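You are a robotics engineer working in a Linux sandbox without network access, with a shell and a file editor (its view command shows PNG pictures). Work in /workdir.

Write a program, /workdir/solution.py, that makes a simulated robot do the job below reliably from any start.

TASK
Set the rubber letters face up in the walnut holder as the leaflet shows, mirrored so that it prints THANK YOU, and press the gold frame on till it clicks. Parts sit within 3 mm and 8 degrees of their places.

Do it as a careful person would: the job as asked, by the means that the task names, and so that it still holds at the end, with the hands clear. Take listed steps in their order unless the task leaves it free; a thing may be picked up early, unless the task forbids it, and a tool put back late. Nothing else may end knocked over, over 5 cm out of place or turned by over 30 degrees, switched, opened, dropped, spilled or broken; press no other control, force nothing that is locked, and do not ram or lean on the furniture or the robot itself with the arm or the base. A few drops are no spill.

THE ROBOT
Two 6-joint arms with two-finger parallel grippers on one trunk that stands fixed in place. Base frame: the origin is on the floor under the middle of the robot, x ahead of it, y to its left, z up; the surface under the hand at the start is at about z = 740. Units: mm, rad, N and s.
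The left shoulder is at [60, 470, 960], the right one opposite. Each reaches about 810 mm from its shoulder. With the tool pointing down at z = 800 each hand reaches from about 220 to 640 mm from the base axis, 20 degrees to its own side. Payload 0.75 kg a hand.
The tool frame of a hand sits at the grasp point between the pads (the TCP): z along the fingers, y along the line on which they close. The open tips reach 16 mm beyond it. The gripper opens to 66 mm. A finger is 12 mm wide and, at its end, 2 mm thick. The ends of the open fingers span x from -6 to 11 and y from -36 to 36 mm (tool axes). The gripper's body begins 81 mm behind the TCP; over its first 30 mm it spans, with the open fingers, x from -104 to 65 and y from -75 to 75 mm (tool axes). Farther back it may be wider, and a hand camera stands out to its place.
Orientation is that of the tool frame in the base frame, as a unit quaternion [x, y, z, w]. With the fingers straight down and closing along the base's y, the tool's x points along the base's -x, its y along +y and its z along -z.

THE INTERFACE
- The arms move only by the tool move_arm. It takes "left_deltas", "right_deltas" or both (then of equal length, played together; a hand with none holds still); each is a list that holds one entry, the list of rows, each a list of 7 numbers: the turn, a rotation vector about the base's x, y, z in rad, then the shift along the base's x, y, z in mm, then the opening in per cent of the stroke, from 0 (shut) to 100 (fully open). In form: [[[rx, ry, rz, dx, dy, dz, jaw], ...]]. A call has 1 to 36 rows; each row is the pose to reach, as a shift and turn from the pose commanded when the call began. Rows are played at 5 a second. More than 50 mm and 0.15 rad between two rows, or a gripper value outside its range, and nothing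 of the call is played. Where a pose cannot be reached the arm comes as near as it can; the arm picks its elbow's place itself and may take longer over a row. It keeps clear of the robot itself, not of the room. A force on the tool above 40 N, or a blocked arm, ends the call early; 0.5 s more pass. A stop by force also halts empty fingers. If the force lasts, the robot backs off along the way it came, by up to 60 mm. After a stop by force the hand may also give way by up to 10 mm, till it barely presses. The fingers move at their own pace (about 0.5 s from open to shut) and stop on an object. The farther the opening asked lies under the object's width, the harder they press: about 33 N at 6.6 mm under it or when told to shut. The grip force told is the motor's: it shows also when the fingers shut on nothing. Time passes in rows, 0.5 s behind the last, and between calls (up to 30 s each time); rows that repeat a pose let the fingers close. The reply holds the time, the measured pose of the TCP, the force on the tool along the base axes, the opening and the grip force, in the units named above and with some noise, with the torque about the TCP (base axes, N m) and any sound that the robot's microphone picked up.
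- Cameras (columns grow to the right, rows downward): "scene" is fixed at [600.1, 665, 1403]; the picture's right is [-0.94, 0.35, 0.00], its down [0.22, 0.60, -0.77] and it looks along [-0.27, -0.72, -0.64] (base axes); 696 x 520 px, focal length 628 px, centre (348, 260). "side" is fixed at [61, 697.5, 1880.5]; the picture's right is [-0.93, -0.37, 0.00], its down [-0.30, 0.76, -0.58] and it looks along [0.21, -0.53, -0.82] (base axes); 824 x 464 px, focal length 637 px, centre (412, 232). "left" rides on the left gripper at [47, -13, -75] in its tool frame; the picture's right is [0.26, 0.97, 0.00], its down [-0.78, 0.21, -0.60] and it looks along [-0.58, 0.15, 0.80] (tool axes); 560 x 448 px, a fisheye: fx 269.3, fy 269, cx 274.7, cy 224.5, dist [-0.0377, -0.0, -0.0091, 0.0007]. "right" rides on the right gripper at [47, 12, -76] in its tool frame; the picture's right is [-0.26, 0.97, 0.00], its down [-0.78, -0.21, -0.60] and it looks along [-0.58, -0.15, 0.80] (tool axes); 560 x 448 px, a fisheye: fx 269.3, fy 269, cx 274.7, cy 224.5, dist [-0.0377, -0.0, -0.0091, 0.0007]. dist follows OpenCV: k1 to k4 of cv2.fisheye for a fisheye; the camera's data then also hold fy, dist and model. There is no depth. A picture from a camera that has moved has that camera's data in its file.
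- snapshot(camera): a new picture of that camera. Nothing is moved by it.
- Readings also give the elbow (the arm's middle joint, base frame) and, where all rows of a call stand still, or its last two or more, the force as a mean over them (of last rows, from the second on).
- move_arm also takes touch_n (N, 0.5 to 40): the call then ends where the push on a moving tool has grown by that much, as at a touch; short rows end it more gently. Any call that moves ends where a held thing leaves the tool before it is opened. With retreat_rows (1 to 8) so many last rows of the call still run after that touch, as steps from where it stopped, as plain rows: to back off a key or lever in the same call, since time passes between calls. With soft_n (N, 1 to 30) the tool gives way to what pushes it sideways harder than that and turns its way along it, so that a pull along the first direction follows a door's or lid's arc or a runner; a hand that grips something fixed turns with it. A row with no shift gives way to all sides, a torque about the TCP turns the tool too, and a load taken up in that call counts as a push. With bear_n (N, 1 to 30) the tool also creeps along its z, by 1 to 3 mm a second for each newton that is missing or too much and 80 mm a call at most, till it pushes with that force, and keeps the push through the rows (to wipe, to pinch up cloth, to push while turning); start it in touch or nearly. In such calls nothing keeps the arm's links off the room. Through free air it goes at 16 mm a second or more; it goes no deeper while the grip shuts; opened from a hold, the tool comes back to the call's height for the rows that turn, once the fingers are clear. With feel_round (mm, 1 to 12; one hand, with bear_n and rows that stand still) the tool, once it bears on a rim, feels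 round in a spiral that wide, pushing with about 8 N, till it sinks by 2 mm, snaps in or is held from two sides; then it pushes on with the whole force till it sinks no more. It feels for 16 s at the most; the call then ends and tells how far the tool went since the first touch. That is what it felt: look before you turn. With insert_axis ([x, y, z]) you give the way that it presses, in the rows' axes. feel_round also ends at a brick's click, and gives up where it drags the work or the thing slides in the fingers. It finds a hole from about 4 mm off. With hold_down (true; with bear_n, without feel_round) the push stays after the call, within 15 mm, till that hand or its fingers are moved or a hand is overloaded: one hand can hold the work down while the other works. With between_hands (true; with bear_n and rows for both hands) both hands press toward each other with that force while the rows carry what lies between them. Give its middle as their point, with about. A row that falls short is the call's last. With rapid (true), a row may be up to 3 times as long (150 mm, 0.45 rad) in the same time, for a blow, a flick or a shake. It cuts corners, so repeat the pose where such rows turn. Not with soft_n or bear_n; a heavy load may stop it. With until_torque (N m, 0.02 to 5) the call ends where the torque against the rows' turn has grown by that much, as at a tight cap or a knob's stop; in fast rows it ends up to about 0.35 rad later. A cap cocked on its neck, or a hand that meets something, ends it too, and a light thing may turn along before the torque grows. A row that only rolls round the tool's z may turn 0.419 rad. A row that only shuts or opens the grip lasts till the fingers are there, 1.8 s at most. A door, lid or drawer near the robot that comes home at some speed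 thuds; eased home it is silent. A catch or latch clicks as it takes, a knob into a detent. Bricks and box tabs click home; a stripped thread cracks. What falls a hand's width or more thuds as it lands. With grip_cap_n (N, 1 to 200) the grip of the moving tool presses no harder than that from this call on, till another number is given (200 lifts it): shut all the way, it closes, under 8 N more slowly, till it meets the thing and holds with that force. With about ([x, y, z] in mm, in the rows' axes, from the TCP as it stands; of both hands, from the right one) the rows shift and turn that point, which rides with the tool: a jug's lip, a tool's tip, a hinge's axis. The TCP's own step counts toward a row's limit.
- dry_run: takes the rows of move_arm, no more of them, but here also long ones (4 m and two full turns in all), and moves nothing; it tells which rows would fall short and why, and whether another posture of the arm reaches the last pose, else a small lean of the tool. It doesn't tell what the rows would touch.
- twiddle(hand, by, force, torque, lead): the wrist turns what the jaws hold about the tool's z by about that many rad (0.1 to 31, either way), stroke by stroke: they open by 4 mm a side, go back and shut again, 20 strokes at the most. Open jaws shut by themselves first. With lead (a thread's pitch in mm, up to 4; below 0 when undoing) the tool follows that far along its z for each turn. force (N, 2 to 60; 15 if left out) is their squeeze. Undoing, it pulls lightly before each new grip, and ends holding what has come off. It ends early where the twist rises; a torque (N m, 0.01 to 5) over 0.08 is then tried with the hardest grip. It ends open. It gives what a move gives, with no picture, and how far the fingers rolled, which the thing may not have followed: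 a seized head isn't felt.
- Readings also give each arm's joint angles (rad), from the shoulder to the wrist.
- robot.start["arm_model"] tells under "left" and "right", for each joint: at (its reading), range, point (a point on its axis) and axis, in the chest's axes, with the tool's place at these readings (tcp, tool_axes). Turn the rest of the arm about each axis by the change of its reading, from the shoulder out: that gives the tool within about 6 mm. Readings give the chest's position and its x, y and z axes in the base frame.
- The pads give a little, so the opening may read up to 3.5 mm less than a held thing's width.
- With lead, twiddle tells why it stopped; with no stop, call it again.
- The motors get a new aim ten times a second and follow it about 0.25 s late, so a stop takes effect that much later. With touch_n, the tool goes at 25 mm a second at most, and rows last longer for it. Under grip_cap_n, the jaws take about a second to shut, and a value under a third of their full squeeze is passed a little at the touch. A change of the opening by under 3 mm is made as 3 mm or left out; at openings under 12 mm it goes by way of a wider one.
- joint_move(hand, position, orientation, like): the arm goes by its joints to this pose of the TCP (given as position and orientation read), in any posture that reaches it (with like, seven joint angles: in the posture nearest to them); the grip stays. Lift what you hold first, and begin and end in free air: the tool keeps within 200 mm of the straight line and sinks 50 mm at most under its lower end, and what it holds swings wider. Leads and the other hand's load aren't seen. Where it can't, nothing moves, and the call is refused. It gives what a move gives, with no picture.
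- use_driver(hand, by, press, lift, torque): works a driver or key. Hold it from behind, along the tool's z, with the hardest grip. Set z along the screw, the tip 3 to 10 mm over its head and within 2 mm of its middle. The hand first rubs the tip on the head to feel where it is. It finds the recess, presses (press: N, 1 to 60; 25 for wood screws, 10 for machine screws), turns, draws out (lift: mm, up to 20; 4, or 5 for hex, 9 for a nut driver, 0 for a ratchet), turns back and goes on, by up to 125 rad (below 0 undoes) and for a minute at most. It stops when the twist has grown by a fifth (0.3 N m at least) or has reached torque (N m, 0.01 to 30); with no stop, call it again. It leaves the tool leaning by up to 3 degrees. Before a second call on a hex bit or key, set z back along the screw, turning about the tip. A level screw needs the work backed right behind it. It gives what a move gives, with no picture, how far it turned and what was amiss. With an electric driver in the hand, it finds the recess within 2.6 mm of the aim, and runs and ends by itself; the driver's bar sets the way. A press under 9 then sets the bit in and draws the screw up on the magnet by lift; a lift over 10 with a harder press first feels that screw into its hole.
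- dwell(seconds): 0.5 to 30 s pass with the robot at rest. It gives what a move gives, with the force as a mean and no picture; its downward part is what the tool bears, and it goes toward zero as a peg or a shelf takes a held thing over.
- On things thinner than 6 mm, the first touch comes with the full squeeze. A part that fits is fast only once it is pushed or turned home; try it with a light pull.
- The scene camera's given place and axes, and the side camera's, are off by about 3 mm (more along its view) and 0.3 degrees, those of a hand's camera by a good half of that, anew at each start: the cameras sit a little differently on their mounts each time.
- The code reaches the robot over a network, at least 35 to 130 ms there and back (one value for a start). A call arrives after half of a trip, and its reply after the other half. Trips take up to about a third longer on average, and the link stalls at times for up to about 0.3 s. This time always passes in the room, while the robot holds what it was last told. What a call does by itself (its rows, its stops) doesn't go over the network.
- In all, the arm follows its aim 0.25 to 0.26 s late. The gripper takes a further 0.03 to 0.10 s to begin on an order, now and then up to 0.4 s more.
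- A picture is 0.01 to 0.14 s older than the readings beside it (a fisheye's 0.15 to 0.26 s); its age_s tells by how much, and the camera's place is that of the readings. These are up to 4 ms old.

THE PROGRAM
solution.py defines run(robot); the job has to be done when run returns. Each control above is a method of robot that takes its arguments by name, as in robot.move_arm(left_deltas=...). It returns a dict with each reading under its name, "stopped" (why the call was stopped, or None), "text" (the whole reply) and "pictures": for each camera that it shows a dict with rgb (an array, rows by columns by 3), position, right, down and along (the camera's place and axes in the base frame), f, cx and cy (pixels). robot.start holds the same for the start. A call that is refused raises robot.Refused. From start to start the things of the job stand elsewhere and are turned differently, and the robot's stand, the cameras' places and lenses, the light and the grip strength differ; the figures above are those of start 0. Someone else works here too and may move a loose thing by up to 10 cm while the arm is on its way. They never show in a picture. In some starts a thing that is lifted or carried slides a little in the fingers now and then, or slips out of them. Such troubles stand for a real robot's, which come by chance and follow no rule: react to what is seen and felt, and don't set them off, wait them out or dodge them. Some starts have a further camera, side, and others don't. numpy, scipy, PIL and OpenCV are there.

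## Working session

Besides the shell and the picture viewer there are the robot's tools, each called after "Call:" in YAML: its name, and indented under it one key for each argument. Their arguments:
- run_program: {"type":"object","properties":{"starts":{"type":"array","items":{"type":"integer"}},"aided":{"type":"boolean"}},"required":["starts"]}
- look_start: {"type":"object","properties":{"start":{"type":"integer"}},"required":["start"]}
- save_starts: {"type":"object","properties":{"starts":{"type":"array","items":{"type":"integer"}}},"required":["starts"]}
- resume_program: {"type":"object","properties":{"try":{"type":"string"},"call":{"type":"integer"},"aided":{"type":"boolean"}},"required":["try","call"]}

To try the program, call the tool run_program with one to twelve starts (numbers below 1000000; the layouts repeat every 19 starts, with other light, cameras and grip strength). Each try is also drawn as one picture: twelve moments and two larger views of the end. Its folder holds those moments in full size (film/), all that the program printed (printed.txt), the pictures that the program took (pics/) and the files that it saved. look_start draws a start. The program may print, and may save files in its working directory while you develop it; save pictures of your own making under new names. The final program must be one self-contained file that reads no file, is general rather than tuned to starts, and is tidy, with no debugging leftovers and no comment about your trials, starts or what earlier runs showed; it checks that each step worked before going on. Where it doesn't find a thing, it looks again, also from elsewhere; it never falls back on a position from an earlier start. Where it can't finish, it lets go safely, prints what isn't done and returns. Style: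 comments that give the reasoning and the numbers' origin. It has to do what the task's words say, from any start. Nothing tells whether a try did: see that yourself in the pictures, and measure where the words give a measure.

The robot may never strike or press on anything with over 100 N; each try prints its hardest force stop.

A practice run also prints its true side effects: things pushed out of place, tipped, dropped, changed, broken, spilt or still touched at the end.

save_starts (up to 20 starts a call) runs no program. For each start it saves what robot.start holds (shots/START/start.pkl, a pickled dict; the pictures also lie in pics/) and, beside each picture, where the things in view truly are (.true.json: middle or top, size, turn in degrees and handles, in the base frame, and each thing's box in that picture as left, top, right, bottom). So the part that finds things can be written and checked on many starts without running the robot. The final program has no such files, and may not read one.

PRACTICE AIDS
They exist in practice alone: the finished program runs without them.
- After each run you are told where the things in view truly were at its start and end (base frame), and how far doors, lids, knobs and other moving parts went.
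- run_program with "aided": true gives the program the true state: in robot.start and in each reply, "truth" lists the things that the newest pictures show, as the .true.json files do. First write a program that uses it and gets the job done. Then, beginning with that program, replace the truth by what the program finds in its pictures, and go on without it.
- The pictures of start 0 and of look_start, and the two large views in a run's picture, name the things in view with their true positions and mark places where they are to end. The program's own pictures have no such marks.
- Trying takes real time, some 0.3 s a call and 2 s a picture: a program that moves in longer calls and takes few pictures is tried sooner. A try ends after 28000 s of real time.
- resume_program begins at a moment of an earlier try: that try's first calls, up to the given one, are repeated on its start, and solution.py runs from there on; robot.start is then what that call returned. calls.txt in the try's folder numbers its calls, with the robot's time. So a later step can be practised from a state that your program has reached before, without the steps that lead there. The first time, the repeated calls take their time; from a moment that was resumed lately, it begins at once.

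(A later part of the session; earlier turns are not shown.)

```bash
cd /workdir; python3 -c "
import pickle,cv2,numpy as np
ims=[]
for i in range(19):
    s=pickle.load(open(f'shots/{i}/start.pkl','rb'))['pictures']
    im=s['scene']['rgb'][:,:,::-1]
    im=cv2.resize(im,(640,480)); cv2.putText(im,str(i),(10,30),0,1,(0,0,255),2); ims.append(im)
ims.append(ims[0]*0)
for k in range(0,20,6):
    g=ims[k:k+6]
    while len(g)<6: g.append(ims[0]*0)
    cv2.imwrite(f'/tmp/sc{k}.png',np.vstack([np.hstack(g[:3]),np.hstack(g[3:])]))
s=pickle.load(open('shots/0/start.pkl','rb'))['pictures']
im=s['left']['rgb'][::-1,::-1,::-1]
cv2.imwrite('/tmp/l0.png',cv2.resize(im,None,fx=3,fy=3,interpolation=cv2.INTER_CUBIC))
"
```

```text
(no output)
```

View /tmp/sc0.png

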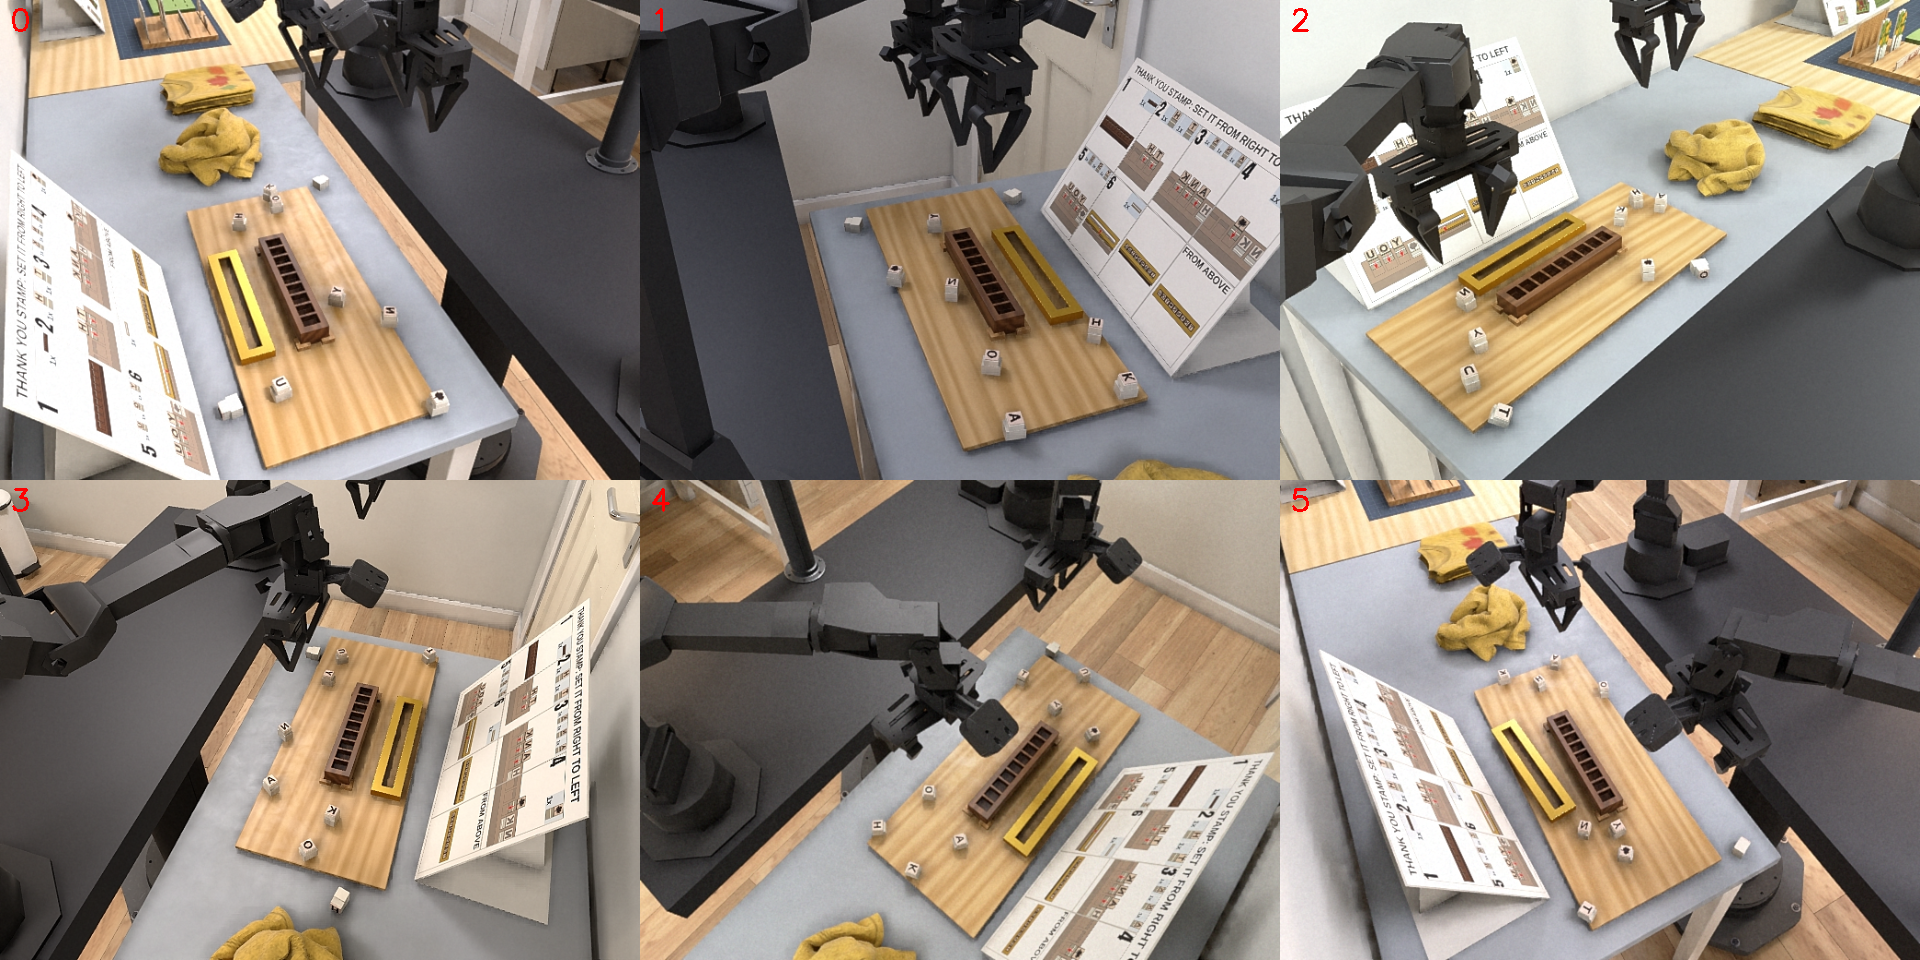

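View /tmp/l0.png

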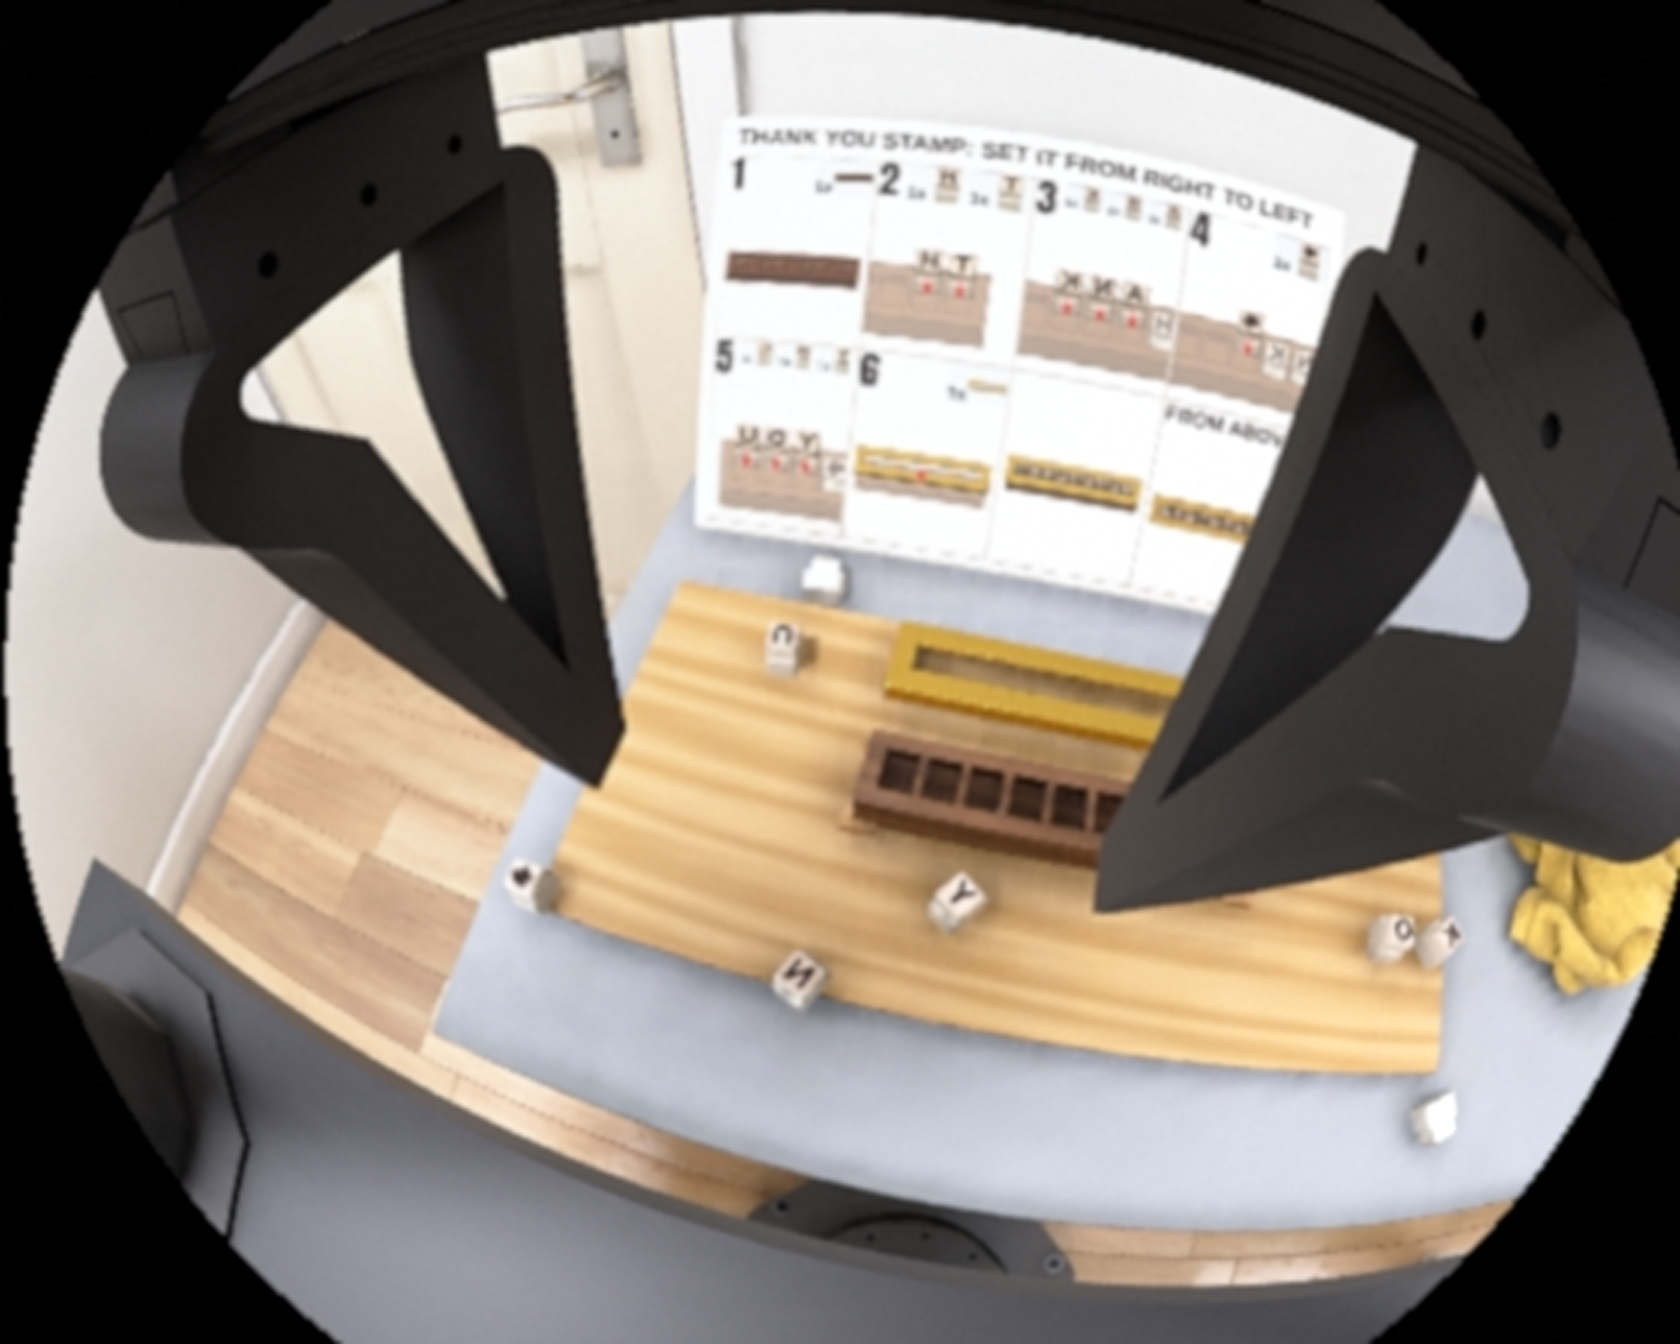

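```bash
cd /workdir; python3 -c "
import pickle,cv2,numpy as np
ims=[]
for i in range(19):
    s=pickle.load(open(f'shots/{i}/start.pkl','rb'))['pictures']
    im=s['side']['rgb'][:,:,::-1]
    im=cv2.resize(im,(640,360)); cv2.putText(im,str(i),(10,30),0,1,(0,0,255),2); ims.append(im)
ims.append(ims[0]*0)
for k in range(0,20,9):
    g=ims[k:k+9]
    while len(g)<9: g.append(ims[0]*0)
    cv2.imwrite(f'/tmp/sd{k}.png',np.vstack([np.hstack(g[:3]),np.hstack(g[3:6]),np.hstack(g[6:])]))
"
```

```text
(no output)
```

View /tmp/sc6.png

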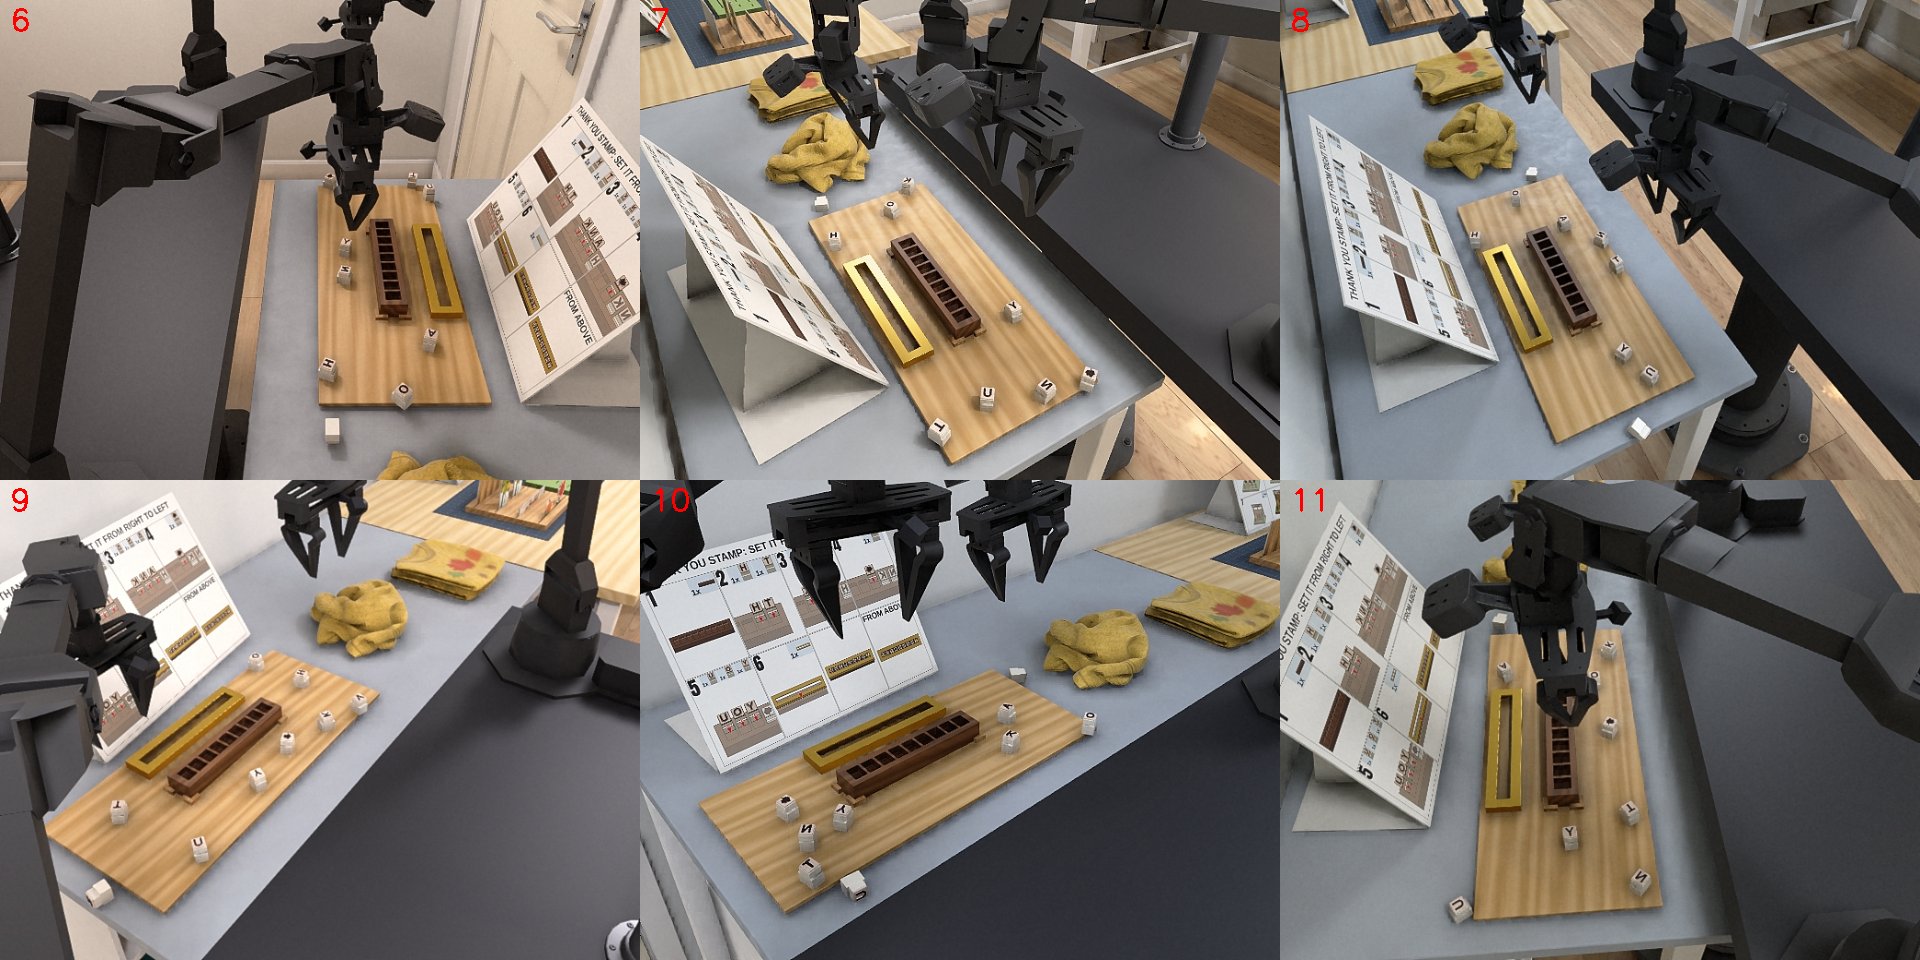

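View /tmp/sc12.png

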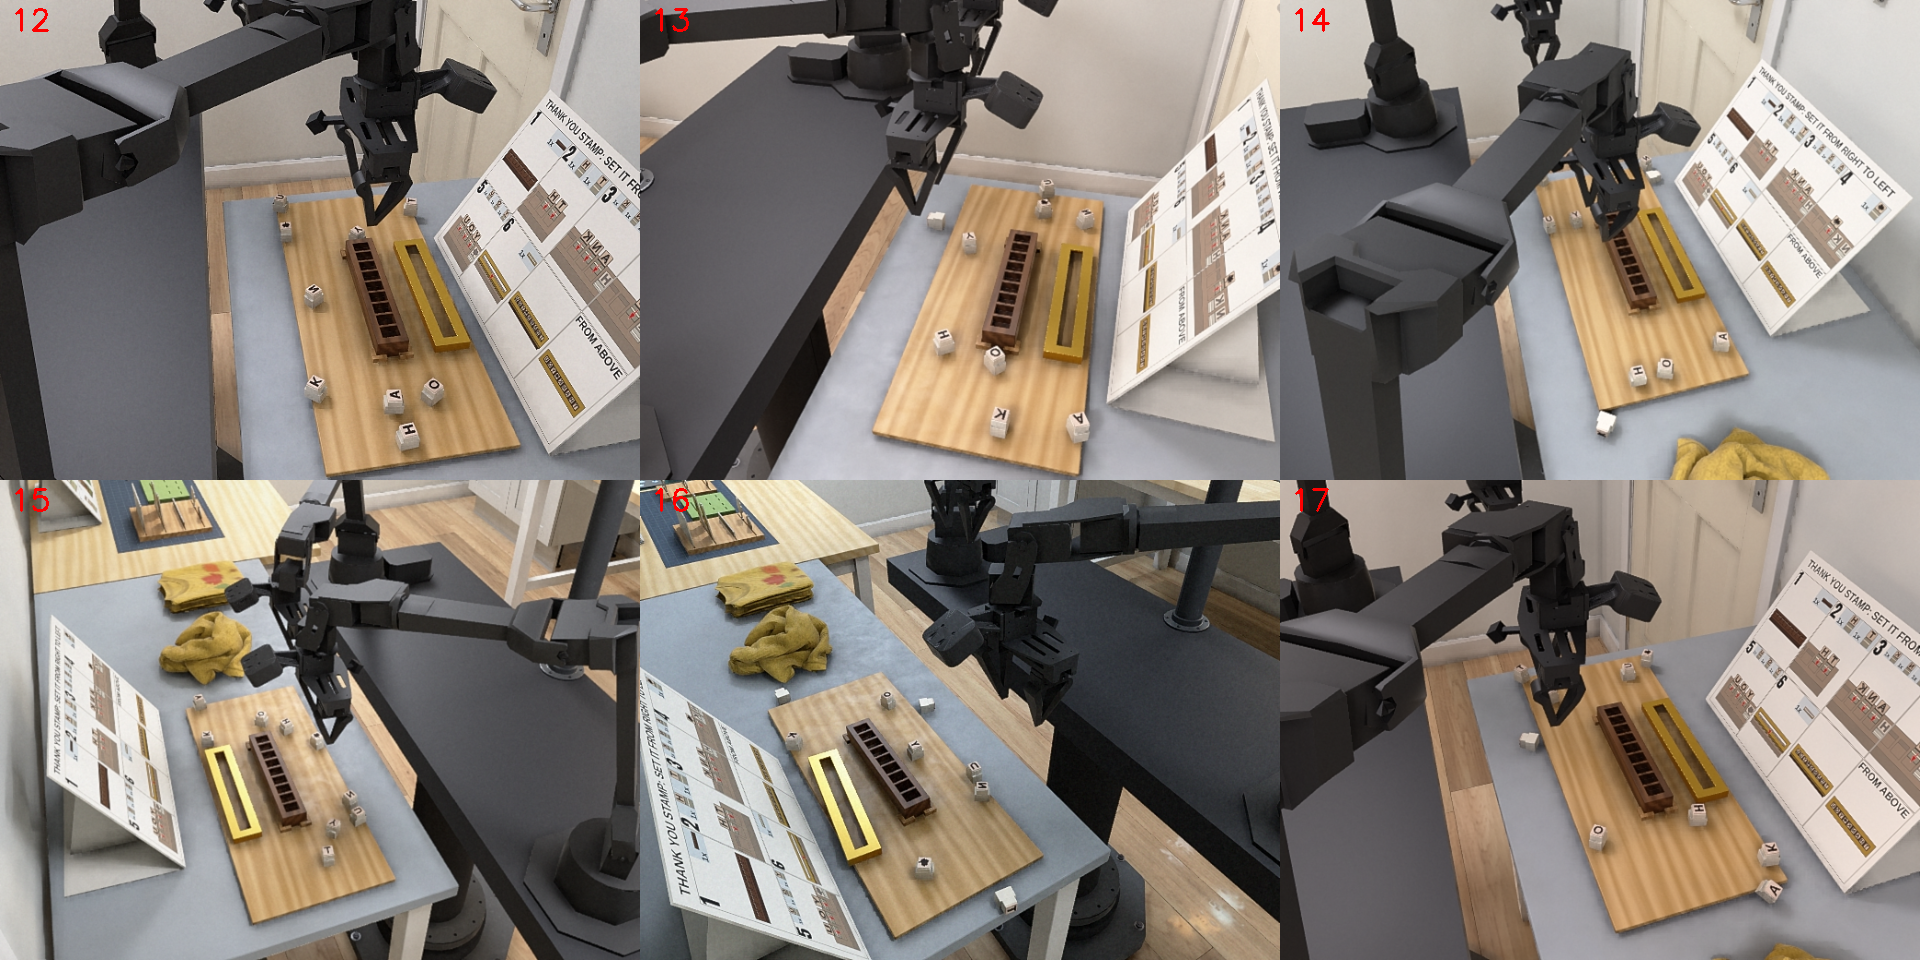

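Call:
look_start:
  start: 12

```text
time: 0.0
left_position: [280.4, 76.1, 1088.1]
left_orientation: [0.0, 1.0, 0.006, -0.004]
left_force: [-0.2, -0.6, 0.0]
left_wrist_torque: [0.03, 0.01, -0.01]
left_width: 66.0
left_grasp_force: 0.0
left_joint angles: [1.061, 0.363, 0.0, 0.977, 0.002, 1.817, 1.059]
left_elbow: [139.0, 328.0, 1219.0]
right_position: [369.3, -196.4, 1039.3]
right_orientation: [-0.003, 1.0, -0.003, -0.004]
right_force: [-0.8, -1.4, -0.5]
right_wrist_torque: [0.0, 0.0, -0.01]
right_width: 66.0
right_grasp_force: 0.0
right_joint angles: [0.724, 0.188, 0.0, 1.396, 0.002, 1.567, 0.717]
right_elbow: [146.0, -394.0, 1243.1]
chest position: [-0.0, 0.1, 959.9]
chest axes: [[1.0, 0.0004, 0.0], [-0.0004, 1.0, 0.0], [0.0, 0.0, 1.0]]
pictures: runs/002_start12/pics/000_scene.png, runs/002_start12/pics/000_right.png, runs/002_start12/pics/000_left.png, runs/002_start12/pics/000_side.png
```

View /workdir/runs/002_start12/pics/000_scene.png

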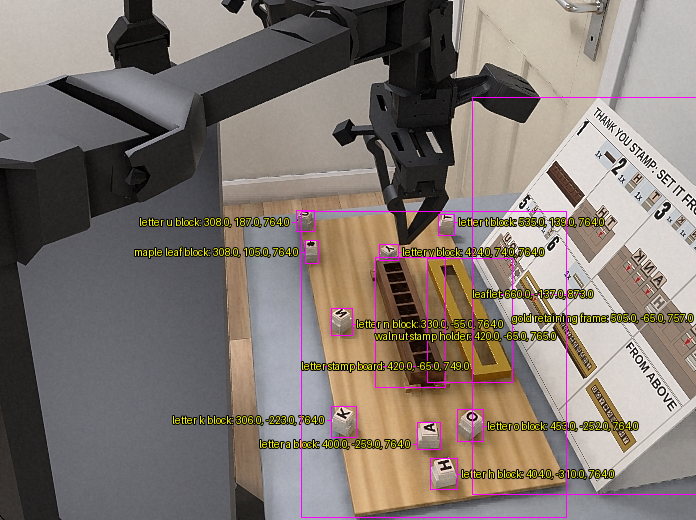

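```bash
cd /workdir; python3 -c "
import pickle,cv2,numpy as np,json
tiles=[]
for i in range(19):
    s=pickle.load(open(f'shots/{i}/start.pkl','rb'))['pictures']
    for c in ['scene','left','right']:
      for t in json.load(open(f'shots/{i}/pics/000_{c}.true.json'))['things']:
        if 'block' in t['name'] and t['tilt']>0:
            b=t['box']; cx=(b[0]+b[2])/2; cy=(b[1]+b[3])/2
            if max(b[2]-b[0],b[3]-b[1])<27: continue
            im=cv2.getRectSubPix(s[c]['rgb'][:,:,::-1].copy(),(50,50),(cx,cy))
            im=cv2.resize(im,(200,200),interpolation=cv2.INTER_CUBIC)
            cv2.putText(im,f'{i}{c[0]} {t[\"name\"][7:9]} {t[\"tilt\"]}',(2,15),0,0.5,(0,0,255),1)
            tiles.append(im)
print(len(tiles))
while len(tiles)%8: tiles.append(tiles[0]*0)
cv2.imwrite('/tmp/t.png',np.vstack([np.hstack(tiles[k:k+8]) for k in range(0,len(tiles),8)]))
"
```

```text
Traceback (most recent call last):
  File "<string>", line 9, in <module>
    b=t['box']; cx=(b[0]+b[2])/2; cy=(b[1]+b[3])/2
      ~^^^^^^^
KeyError: 'box'
```

View /tmp/t.png

```text
The path /tmp/t.png does not exist. Please provide a valid path.
```

```bash
cd /workdir; python3 -c "
import pickle,cv2,numpy as np,json
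tiles=[]
for i in range(19):
    s=pickle.load(open(f'shots/{i}/start.pkl','rb'))['pictures']
    for c in ['scene','left','right']:
      for t in json.load(open(f'shots/{i}/pics/000_{c}.true.json'))['things']:
        if 'block' in t['name'] and t['tilt']>0 and 'box' in t:
            b=t['box']; cx=(b[0]+b[2])/2; cy=(b[1]+b[3])/2
            if max(b[2]-b[0],b[3]-b[1])<27: continue
            im=cv2.getRectSubPix(s[c]['rgb'][:,:,::-1].copy(),(50,50),(cx,cy))
            im=cv2.resize(im,(200,200),interpolation=cv2.INTER_CUBIC)
            cv2.putText(im,f'{i}{c[0]} {t[\"name\"][7:9]} {t[\"tilt\"]}',(2,15),0,0.5,(0,0,255),1)
            tiles.append(im)
print(len(tiles))
while len(tiles)%8: tiles.append(tiles[0]*0)
cv2.imwrite('/tmp/t.png',np.vstack([np.hstack(tiles[k:k+8]) for k in range(0,len(tiles),8)]))
"
```

```text
36
```

View /tmp/t.png

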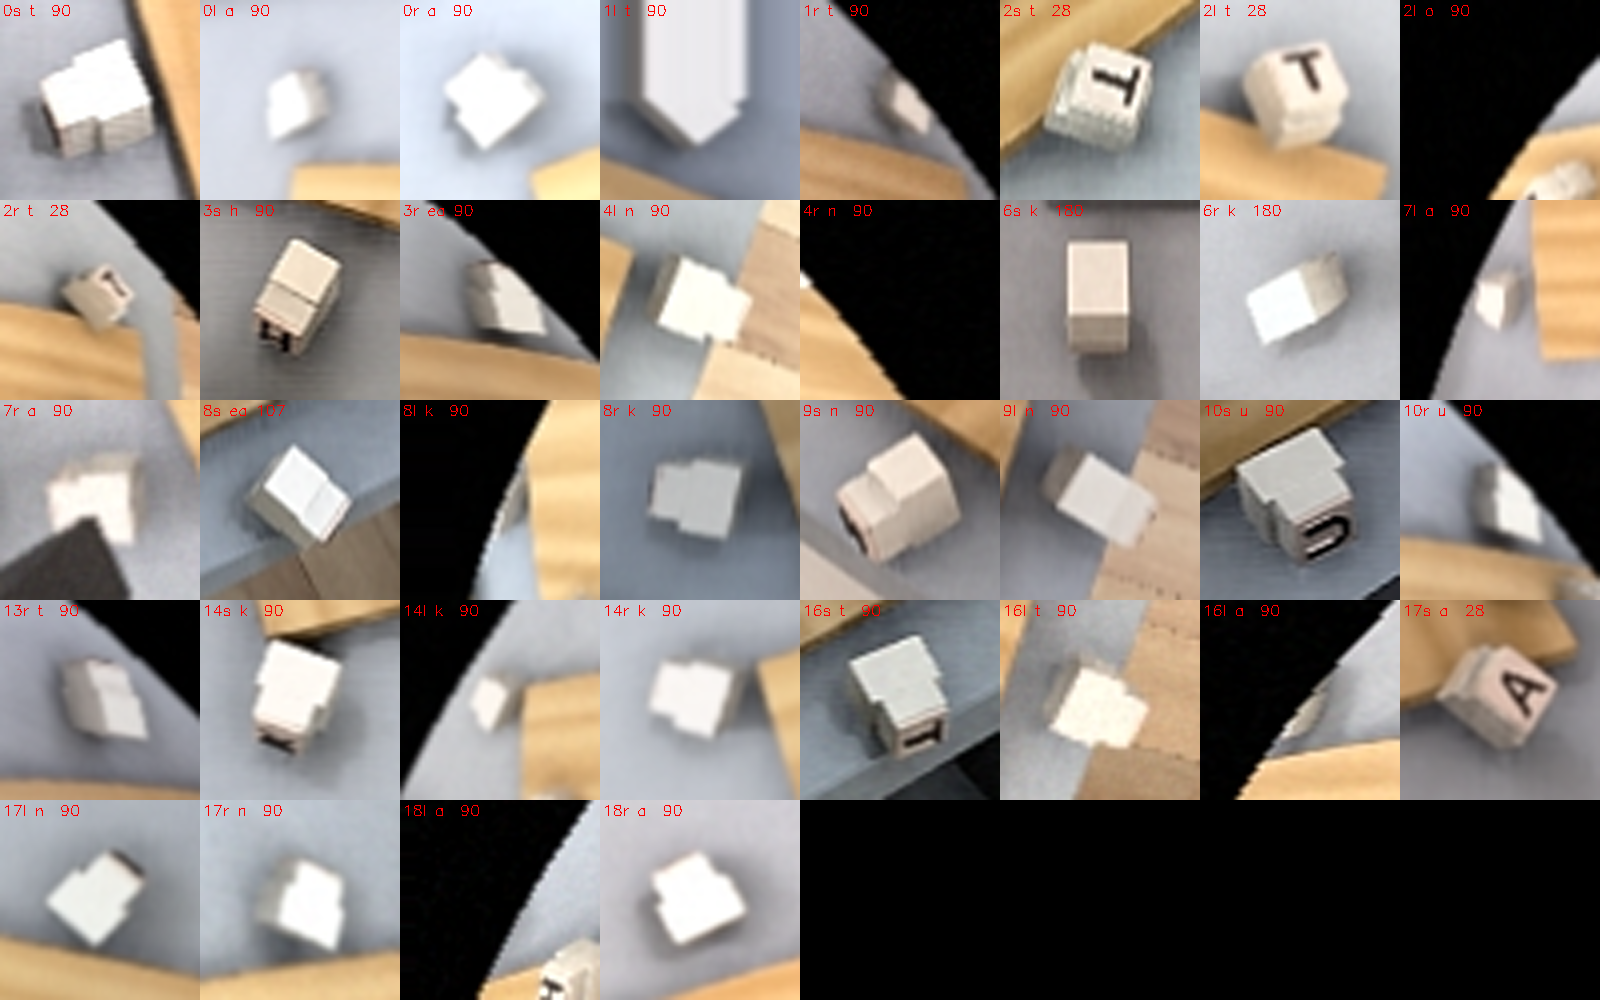

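```bash
mkdir -p /workdir/dev; cd /workdir; cat > solution.py <<'EOF'
import numpy as np, pickle, os, sys, time
from scipy.spatial.transform import Rotation as Rot
DOWN=np.diag([-1.,1,-1])
class Arm:
    def __init__(s,robot,h):
        s.r=robot; s.h=h; st=robot.start
        s.p=np.array(st[h+'_position']); s.R=Rot.from_quat(st[h+'_orientation']).as_matrix(); s.jaw=100
    def go(s,p,R,jaw=None,step=40,hold=1,**kw):
        jaw=s.jaw if jaw is None else jaw
        d=np.array(p)-s.p; rv=Rot.from_matrix(R@s.R.T).as_rotvec()
        n=max(1,int(np.ceil(max(np.linalg.norm(d)/step,np.linalg.norm(rv)/0.14))))
        rows=[[*(rv*k/n),*(d*k/n),jaw] for k in range(1,n+1)]
        rows+=[rows[-1]]*hold
        t=time.time()
        o=s.r.move_arm(**{s.h+'_deltas':[[[float(x) for x in r] for r in rows]]},**kw)
        s.p=np.array(p,float); s.R=R; s.jaw=jaw
        m=np.array(o[s.h+'_position']); Rm=Rot.from_quat(o[s.h+'_orientation']).as_matrix()
        print(s.h,'t',o['time'],'cmd',s.p,'err',(m-s.p).round(1),np.degrees(Rot.from_matrix(Rm@R.T).as_rotvec()).round(2),'F',o[s.h+'_force'],o['stopped'],list(o['pictures']),round(time.time()-t,2))
        LOG.append(o)
        return o
LOG=[]
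def rz(a): return Rot.from_euler('z',a,degrees=True).as_matrix()
def ry(a): return Rot.from_euler('y',a,degrees=True).as_matrix()
def run(robot):
    print(os.getcwd(), os.listdir('.'), os.path.exists('/workdir/dev'), [m for m in dir(robot) if m[0]!='_'])
    print(robot.start.get('truth'))
    L=Arm(robot,'left'); R=Arm(robot,'right')
    o=L.go([300,250,1000],DOWN)
    print(o['text']); print(o.keys())
    for p,M in [([420,-65,950],DOWN),([420,-65,880],DOWN),([420,-65,830],DOWN),([420,-65,810],DOWN),([420,-130,810],DOWN),([440,-130,830],ry(20)@DOWN),([500,-65,830],DOWN),([480,-130,950],ry(-25)@DOWN),([400,-260,850],DOWN),([400,-260,810],DOWN)]:
        o=R.go(p,M)
        t=time.time()
        o=robot.snapshot(camera='right'); LOG.append(o); print('snap',time.time()-t,o.keys(),o.get('time'))
    print(o['text'])
    pickle.dump(LOG,open('log.pkl','wb'))
EOF
```

```text
(no output)
```

Call:
run_program:
  starts: [12]
  aided: true

```text
start 12: the program ran to its end; ended at 17 s after 21 calls; force stops 0; side effects: none; picture: runs/003_start12/film.png
truly, at the start (base frame, mm): letter t block middle [535.0, 139.0, 764.0], turned 72.0 degrees; letter h block middle [404.0, -310.0, 764.0], turned 95.0 degrees; letter a block middle [400.0, -259.0, 764.0], turned 83.0 degrees; letter n block middle [330.0, -55.0, 764.0], turned -55.0 degrees; letter k block middle [306.0, -223.0, 764.0], turned -130.0 degrees; maple leaf block middle [308.0, 105.0, 764.0], turned 176.0 degrees; letter y block middle [424.0, 74.0, 764.0], turned -147.0 degrees; letter o block middle [453.0, -252.0, 764.0], turned -58.0 degrees; letter u block middle [308.0, 187.0, 764.0], turned 61.0 degrees; gold retaining frame middle [505.0, -65.0, 757.0], turned -90.0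 degrees; walnut stamp holder middle [420.0, -65.0, 765.0], turned -90.0 degrees; letter stamp board middle [420.0, -65.0, 749.0], turned -90.0 degrees; leaflet middle [660.0, -137.0, 873.0], turned -88.0 degrees; leaf-stamped t-shirt middle [448.0, -506.0, 770.0], its own corners (two of the hem, then the upper outer ends) [[467.0, -458.0, 742.0], [462.0, -523.0, 741.0], [465.0, -590.0, 741.0], [409.0, -444.0, 741.0]], the middle of its top edge [437.0, -559.0, 767.0], 21% lying open
truly, at the end (base frame, mm): letter t block middle [535.0, 139.0, 764.0], turned 72.0 degrees; letter h block middle [404.0, -310.0, 764.0], turned 95.0 degrees; letter a block middle [400.0, -259.0, 764.0], turned 83.0 degrees; letter n block middle [330.0, -55.0, 764.0], turned -55.0 degrees; letter k block middle [306.0, -223.0, 764.0], turned -130.0 degrees; maple leaf block middle [308.0, 105.0, 764.0], turned 176.0 degrees; letter y block middle [424.0, 74.0, 764.0], turned -147.0 degrees; letter o block middle [453.0, -252.0, 764.0], turned -58.0 degrees; letter u block middle [308.0, 187.0, 764.0], turned 61.0 degrees; gold retaining frame middle [505.0, -65.0, 757.0], turned -90.0 degrees; walnut stamp holder middle [420.0, -65.0, 765.0], turned -90.0 degrees; letter stamp board middle [420.0, -65.0, 749.0], turned -90.0 degrees; leaf-stamped t-shirt middle [448.0, -506.0, 770.0], its own corners (two of the hem, then the upper outer ends) [[467.0, -458.0, 742.0], [462.0, -523.0, 741.0], [465.0, -590.0, 741.0], [409.0, -444.0, 741.0]], the middle of its top edge [437.0, -559.0, 767.0], 21% lying open; leaflet middle [660.0, -137.0, 873.0], turned -88.0 degrees; swatch book board middle [665.0, -115.0, 533.0], turned -90.0 degrees
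1, 959.9]
chest axes: [[1.0, 0.0, 0.0], [0.0, 1.0, 0.0], [0.0, 0.0, 1.0]]
dict_keys(['stopped', 'text', 'time', 'left_position', 'left_orientation', 'left_force', 'left_wrist_torque', 'left_width', 'left_grasp_force', 'left_joint angles', 'left_elbow', 'right_position', 'right_orientation', 'right_force', 'right_wrist_torque', 'right_width', 'right_grasp_force', 'right_joint angles', 'right_elbow', "left joints allow a turn about the tool's z of", 'chest position', 'chest axes', 'truth', 'pictures'])
right t 3.6 cmd [420. -65. 950.] err [-2.6 -2.2  1.4] [ 0.11 -0.23  0.23] F [-11.1, -13.8, -3.2] None [] 1.0
snap 1.2067677974700928 dict_keys(['stopped', 'text', 'taken', 'truth', 'pictures']) None
right t 4.9 cmd [420. -65. 880.] err [-1.3 -0.5  5.9] [ 0.46 -0.46  0.11] F [2.9, 1.7, 3.6] None [] 0.7
snap 1.0869979858398438 dict_keys(['stopped', 'text', 'taken', 'truth', 'pictures']) None
right t 6.2 cmd [420. -65. 830.] err [-1.  -0.4  3.9] [ 0.46 -0.46  0.11] F [2.3, 1.8, 4.3] None [] 0.91
snap 0.9106426239013672 dict_keys(['stopped', 'text', 'taken', 'truth', 'pictures']) None
right t 7.4 cmd [420. -65. 810.] err [-1.9 -1.1  4.9] [ 0.46 -0.46  0.11] F [1.1, 1.6, 3.7] None [] 0.63
snap 1.0704035758972168 dict_keys(['stopped', 'text', 'taken', 'truth', 'pictures']) None
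right t 8.7 cmd [ 420. -130.  810.] err [ -7.2  -3.  -14.5] [-1.15  1.15 -0.11] F [10.4, 8.5, -4.1] None [] 1.42
snap 1.2569289207458496 dict_keys(['stopped', 'text', 'taken', 'truth', 'pictures']) None
right t 10.2 cmd [ 440. -130.  830.] err [-2.9 -1.9  0.7] [-0.25 -0.42 -0.07] F [-13.4, -10.2, 0.6] None [] 1.01
snap 1.300424337387085 dict_keys(['stopped', 'text', 'taken', 'truth', 'pictures']) None
right t 11.8 cmd [500. -65. 830.] err [-2.8 -4.8  0.1] [ 0.11  0.23 -0.34] F [-14.3, -13.5, 0.6] None [] 0.95
snap 1.062089204788208 dict_keys(['stopped', 'text', 'taken', 'truth', 'pictures']) None
right t 13.6 cmd [ 480. -130.  950.] err [ -0.8  -1.1 -17.9] [-1.08  1.46  0.11] F [10.5, 9.2, 0.0] None [] 1.15
snap 1.239013910293579 dict_keys(['stopped', 'text', 'taken', 'truth', 'pictures']) None
right t 15.5 cmd [ 400. -260.  850.] err [-4.  -1.5 -8. ] [-0.34  0.8   0.  ] F [7.1, 5.4, -3.3] None [] 1.36
snap 1.4104297161102295 dict_keys(['stopped', 'text', 'taken', 'truth', 'pictures']) None
right t 16.6 cmd [ 400. -260.  810.] err [-1.2 -0.9  5.8] [ 0.57 -0.57  0.  ] F [1.0, 1.4, 3.7] None [] 0.68
snap 0.9705021381378174 dict_keys(['stopped', 'text', 'taken', 'truth', 'pictures']) None
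taken
```

```bash
cd /workdir/runs/003_start12; ls . pics film; head -c 5000 printed.txt; cat calls.txt | head
```

```text
.:
calls.txt
film
film.png
log.pkl
pics
printed.txt
solution.py

film:
00_0s.png
01_0s.png
02_5s.png
03_5s.png
04_5s.png
05_10s.png
06_10s.png
07_15s.png
08_15s.png
09_15s.png
10_17s.png
11_17s.png

pics:
000_left.json
000_left.png
000_right.json
000_right.png
000_scene.json
000_scene.png
000_side.json
000_side.png
003_right.json
003_right.png
005_right.json
005_right.png
008_right.json
008_right.png
010_right.json
010_right.png
012_right.json
012_right.png
015_right.json
015_right.png
017_right.json
017_right.png
019_right.json
019_right.png
022_right.json
022_right.png
024_right.json
024_right.png
/workdir/runs/003_start12 ['.link', 'solution.py', 'printed.txt', 'pics'] True ['Refused', 'start']
[{'name': 'letter t block', 'centre': [535.0, 139.0, 764.0], 'size': [18.0, 24.0, 28.0], 'yaw': 72.0, 'tilt': 0, 'foot_top_z': [750.0, 778.0]}, {'name': 'letter h block', 'centre': [404.0, -310.0, 764.0], 'size': [18.0, 24.0, 28.0], 'yaw': 95.0, 'tilt': 0, 'foot_top_z': [750.0, 778.0]}, {'name': 'letter a block', 'centre': [400.0, -259.0, 764.0], 'size': [18.0, 24.0, 28.0], 'yaw': 83.0, 'tilt': 0, 'foot_top_z': [750.0, 778.0]}, {'name': 'letter n block', 'centre': [330.0, -55.0, 764.0], 'size': [18.0, 24.0, 28.0], 'yaw': -55.0, 'tilt': 0, 'foot_top_z': [750.0, 778.0]}, {'name': 'letter k block', 'centre': [306.0, -223.0, 764.0], 'size': [18.0, 24.0, 28.0], 'yaw': -130.0, 'tilt': 0, 'foot_top_z': [750.0, 778.0]}, {'name': 'maple leaf block', 'centre': [308.0, 105.0, 764.0], 'size': [18.0, 24.0, 28.0], 'yaw': 176.0, 'tilt': 0, 'foot_top_z': [750.0, 778.0]}, {'name': 'letter y block', 'centre': [424.0, 74.0, 764.0], 'size': [18.0, 24.0, 28.0], 'yaw': -147.0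, 'tilt': 0, 'foot_top_z': [750.0, 778.0]}, {'name': 'letter o block', 'centre': [453.0, -252.0, 764.0], 'size': [18.0, 24.0, 28.0], 'yaw': -58.0, 'tilt': 0, 'foot_top_z': [750.0, 778.0]}, {'name': 'letter u block', 'centre': [308.0, 187.0, 764.0], 'size': [18.0, 24.0, 28.0], 'yaw': 61.0, 'tilt': 0, 'foot_top_z': [750.0, 778.0]}, {'name': 'gold retaining frame', 'centre': [505.0, -65.0, 757.0], 'size': [230.0, 50.0, 14.0], 'yaw': -90.0, 'tilt': 0, 'foot_top_z': [750.0, 764.0]}, {'name': 'walnut stamp holder', 'centre': [420.0, -65.0, 765.0], 'size': [224.0, 44.0, 30.0], 'yaw': -90.0, 'tilt': 0, 'foot_top_z': [750.0, 780.0]}, {'name': 'letter stamp board', 'centre': [420.0, -65.0, 749.0], 'size': [540.0, 240.0, 18.0], 'yaw': -90.0, 'tilt': 0, 'foot_top_z': [740.0, 758.0]}, {'name': 'leaflet', 'centre': [660.0, -137.0, 873.0], 'size': [420.0, 193.0, 265.0], 'yaw': -88.0, 'tilt': 0, 'foot_top_z': [740.0, 1005.0]}, {'name': 'leaf-stamped t-shirt', 'centre': [448.0, -506.0, 770.0], 'corners': [[346.0, -508.0, 788.0], [445.0, -604.0, 756.0], [563.0, -533.0, 742.0], [481.0, -407.0, 745.0]], 'top_z': 834.0, 'own_corners': [[467.0, -458.0, 742.0], [462.0, -523.0, 741.0], [465.0, -590.0, 741.0], [409.0, -444.0, 741.0]], 'lies_open': 0.21, 'neck': [437.0, -559.0, 767.0]}]
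left t 1.8 cmd [ 300.  250. 1000.] err [-0.7  0.7  3.3] [0.34 0.69 0.23] F [7.6, -8.2, 3.0] None [] 1.09
time: 1.8
left_position: [299.3, 250.7, 1003.3]
left_orientation: [-0.002, 1.0, 0.003, -0.006]
left_force: [7.6, -8.2, 3.0]
left_wrist_torque: [0.2, 0.15, 0.01]
left_width: 66.0
left_grasp_force: 0.0
left_joint angles: [0.74, -0.086, 0.0, 1.862, 0.003, 1.379, 0.744]
left_elbow: [84.9, 447.0, 1264.0]
right_position: [368.9, -196.1, 1039.4]
right_orientation: [-0.003, 1.0, -0.002, -0.005]
right_force: [-2.1, -0.6, -1.5]
right_wrist_torque: [0.09, -0.16, 0.0]
right_width: 66.0
right_grasp_force: 0.1
right_joint angles: [0.724, 0.188, 0.0, 1.396, 0.003, 1.567, 0.717]
right_elbow: [146.0, -394.0, 1243.1]
left joints allow a turn about the tool's z of: [3.665, -2.269]
chest position: [-0.0, 0.1, 959.9]
chest axes: [[1.0, 0.0, 0.0], [0.0, 1.0, 0.0], [0.0, 0.0, 1.0]]
dict_keys(['stopped', 'text', 'time', 'left_position', 'left_orientation', 'left_force', 'left_wrist_torque', 'left_width', 'left_grasp_force', 'left_joint angles', 'left_elbow', 'right_position', 'right_orientation', 'right_force', 'right_wrist_torque', 'right_width', 'right_grasp_force', 'right_joint angles', 'right_elbow', "left joints allow a turn about the tool's z of", 'chest position', 'chest axes', 'truth', 'pictures'])
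right t 3.6 cmd [420. -65. 950.] err [-2.6 -2.2  1.4] [ 0.11 -0.23  0.23] F [-11.1, -13.8, -3.2] None [] 1.0
snap 1.2067677974700928 dict_keys(['stopped', 'text', 'taken', 'truth', 'pictures']) None
right t 4.9 cmd [420. -65. 880.] err [-1.3 -0.5  5.9] [ 0.46 -0.46  0.11] F [2.9, 1.7, 3.6] None [] 0.7
snap 1.0869979858398438 dict_keys(['stopped', 'text', 'taken', 'truth', 'pictures']) None
right t 6.2 cmd [420. -65. 830.] err [-1.  -0.4  3.9] [ 0.46 -0.46  0.11] F [2.3, 1.8, 4.3] None [] 0.91
snap 0.9106426239013672 dict_keys(['stopped', 'text', 'taken', 'truth', 'pictures']) None
right t 7.4 cmd [420. -65. 810.] err [-1.9 -1.1  4.9] [ 0.46 -0.46  0.11] F [1.1, 1.6, 3.7] None [] 0.63
snap 1.0704035758972168 dict_keys(['stopped', 'text', 'taken', 'truth', 'pictures']) None
right t 8.7 cmd [ 420. -130.  810.] err [ -7.2  -3.  -14.5] [-1.15  1.15 -0.11] F [10.4, 8.5, -4.1] None [] 1.42
snap 1.2569289207458496 dict_keys(['stopped', 'text', 'taken', 'truth', 'pictures']) None
right t 10.2 cmd [ 440. -130.  830.] err [-2.9 -1.9  0.7] [-0.25 -0.42 -0.07] F [-13.4, -10.2, 0.6] None [] 1.01
snap 1.300424337387085 dict_keys(['stopped', 'text', 'taken', 'truth', 'pictures']) None
right t 11.8 cmd [500. -65. 830.] err [-2.8 -4.8  0.1] [ 0.11  0.23 -0.34] F [-14.3, -13.5, 0.6] None [] 0.95
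snap 1.062089204788208 dict_keys(['stopped', 1 1.8 s move_arm
2 3.6 s move_arm
3 3.7 s snapshot
4 4.9 s move_arm
5 5.0 s snapshot
6 6.2 s move_arm
7 6.4 s snapshot
8 7.4 s move_arm
9 7.5 s snapshot
10 8.7 s move_arm
```

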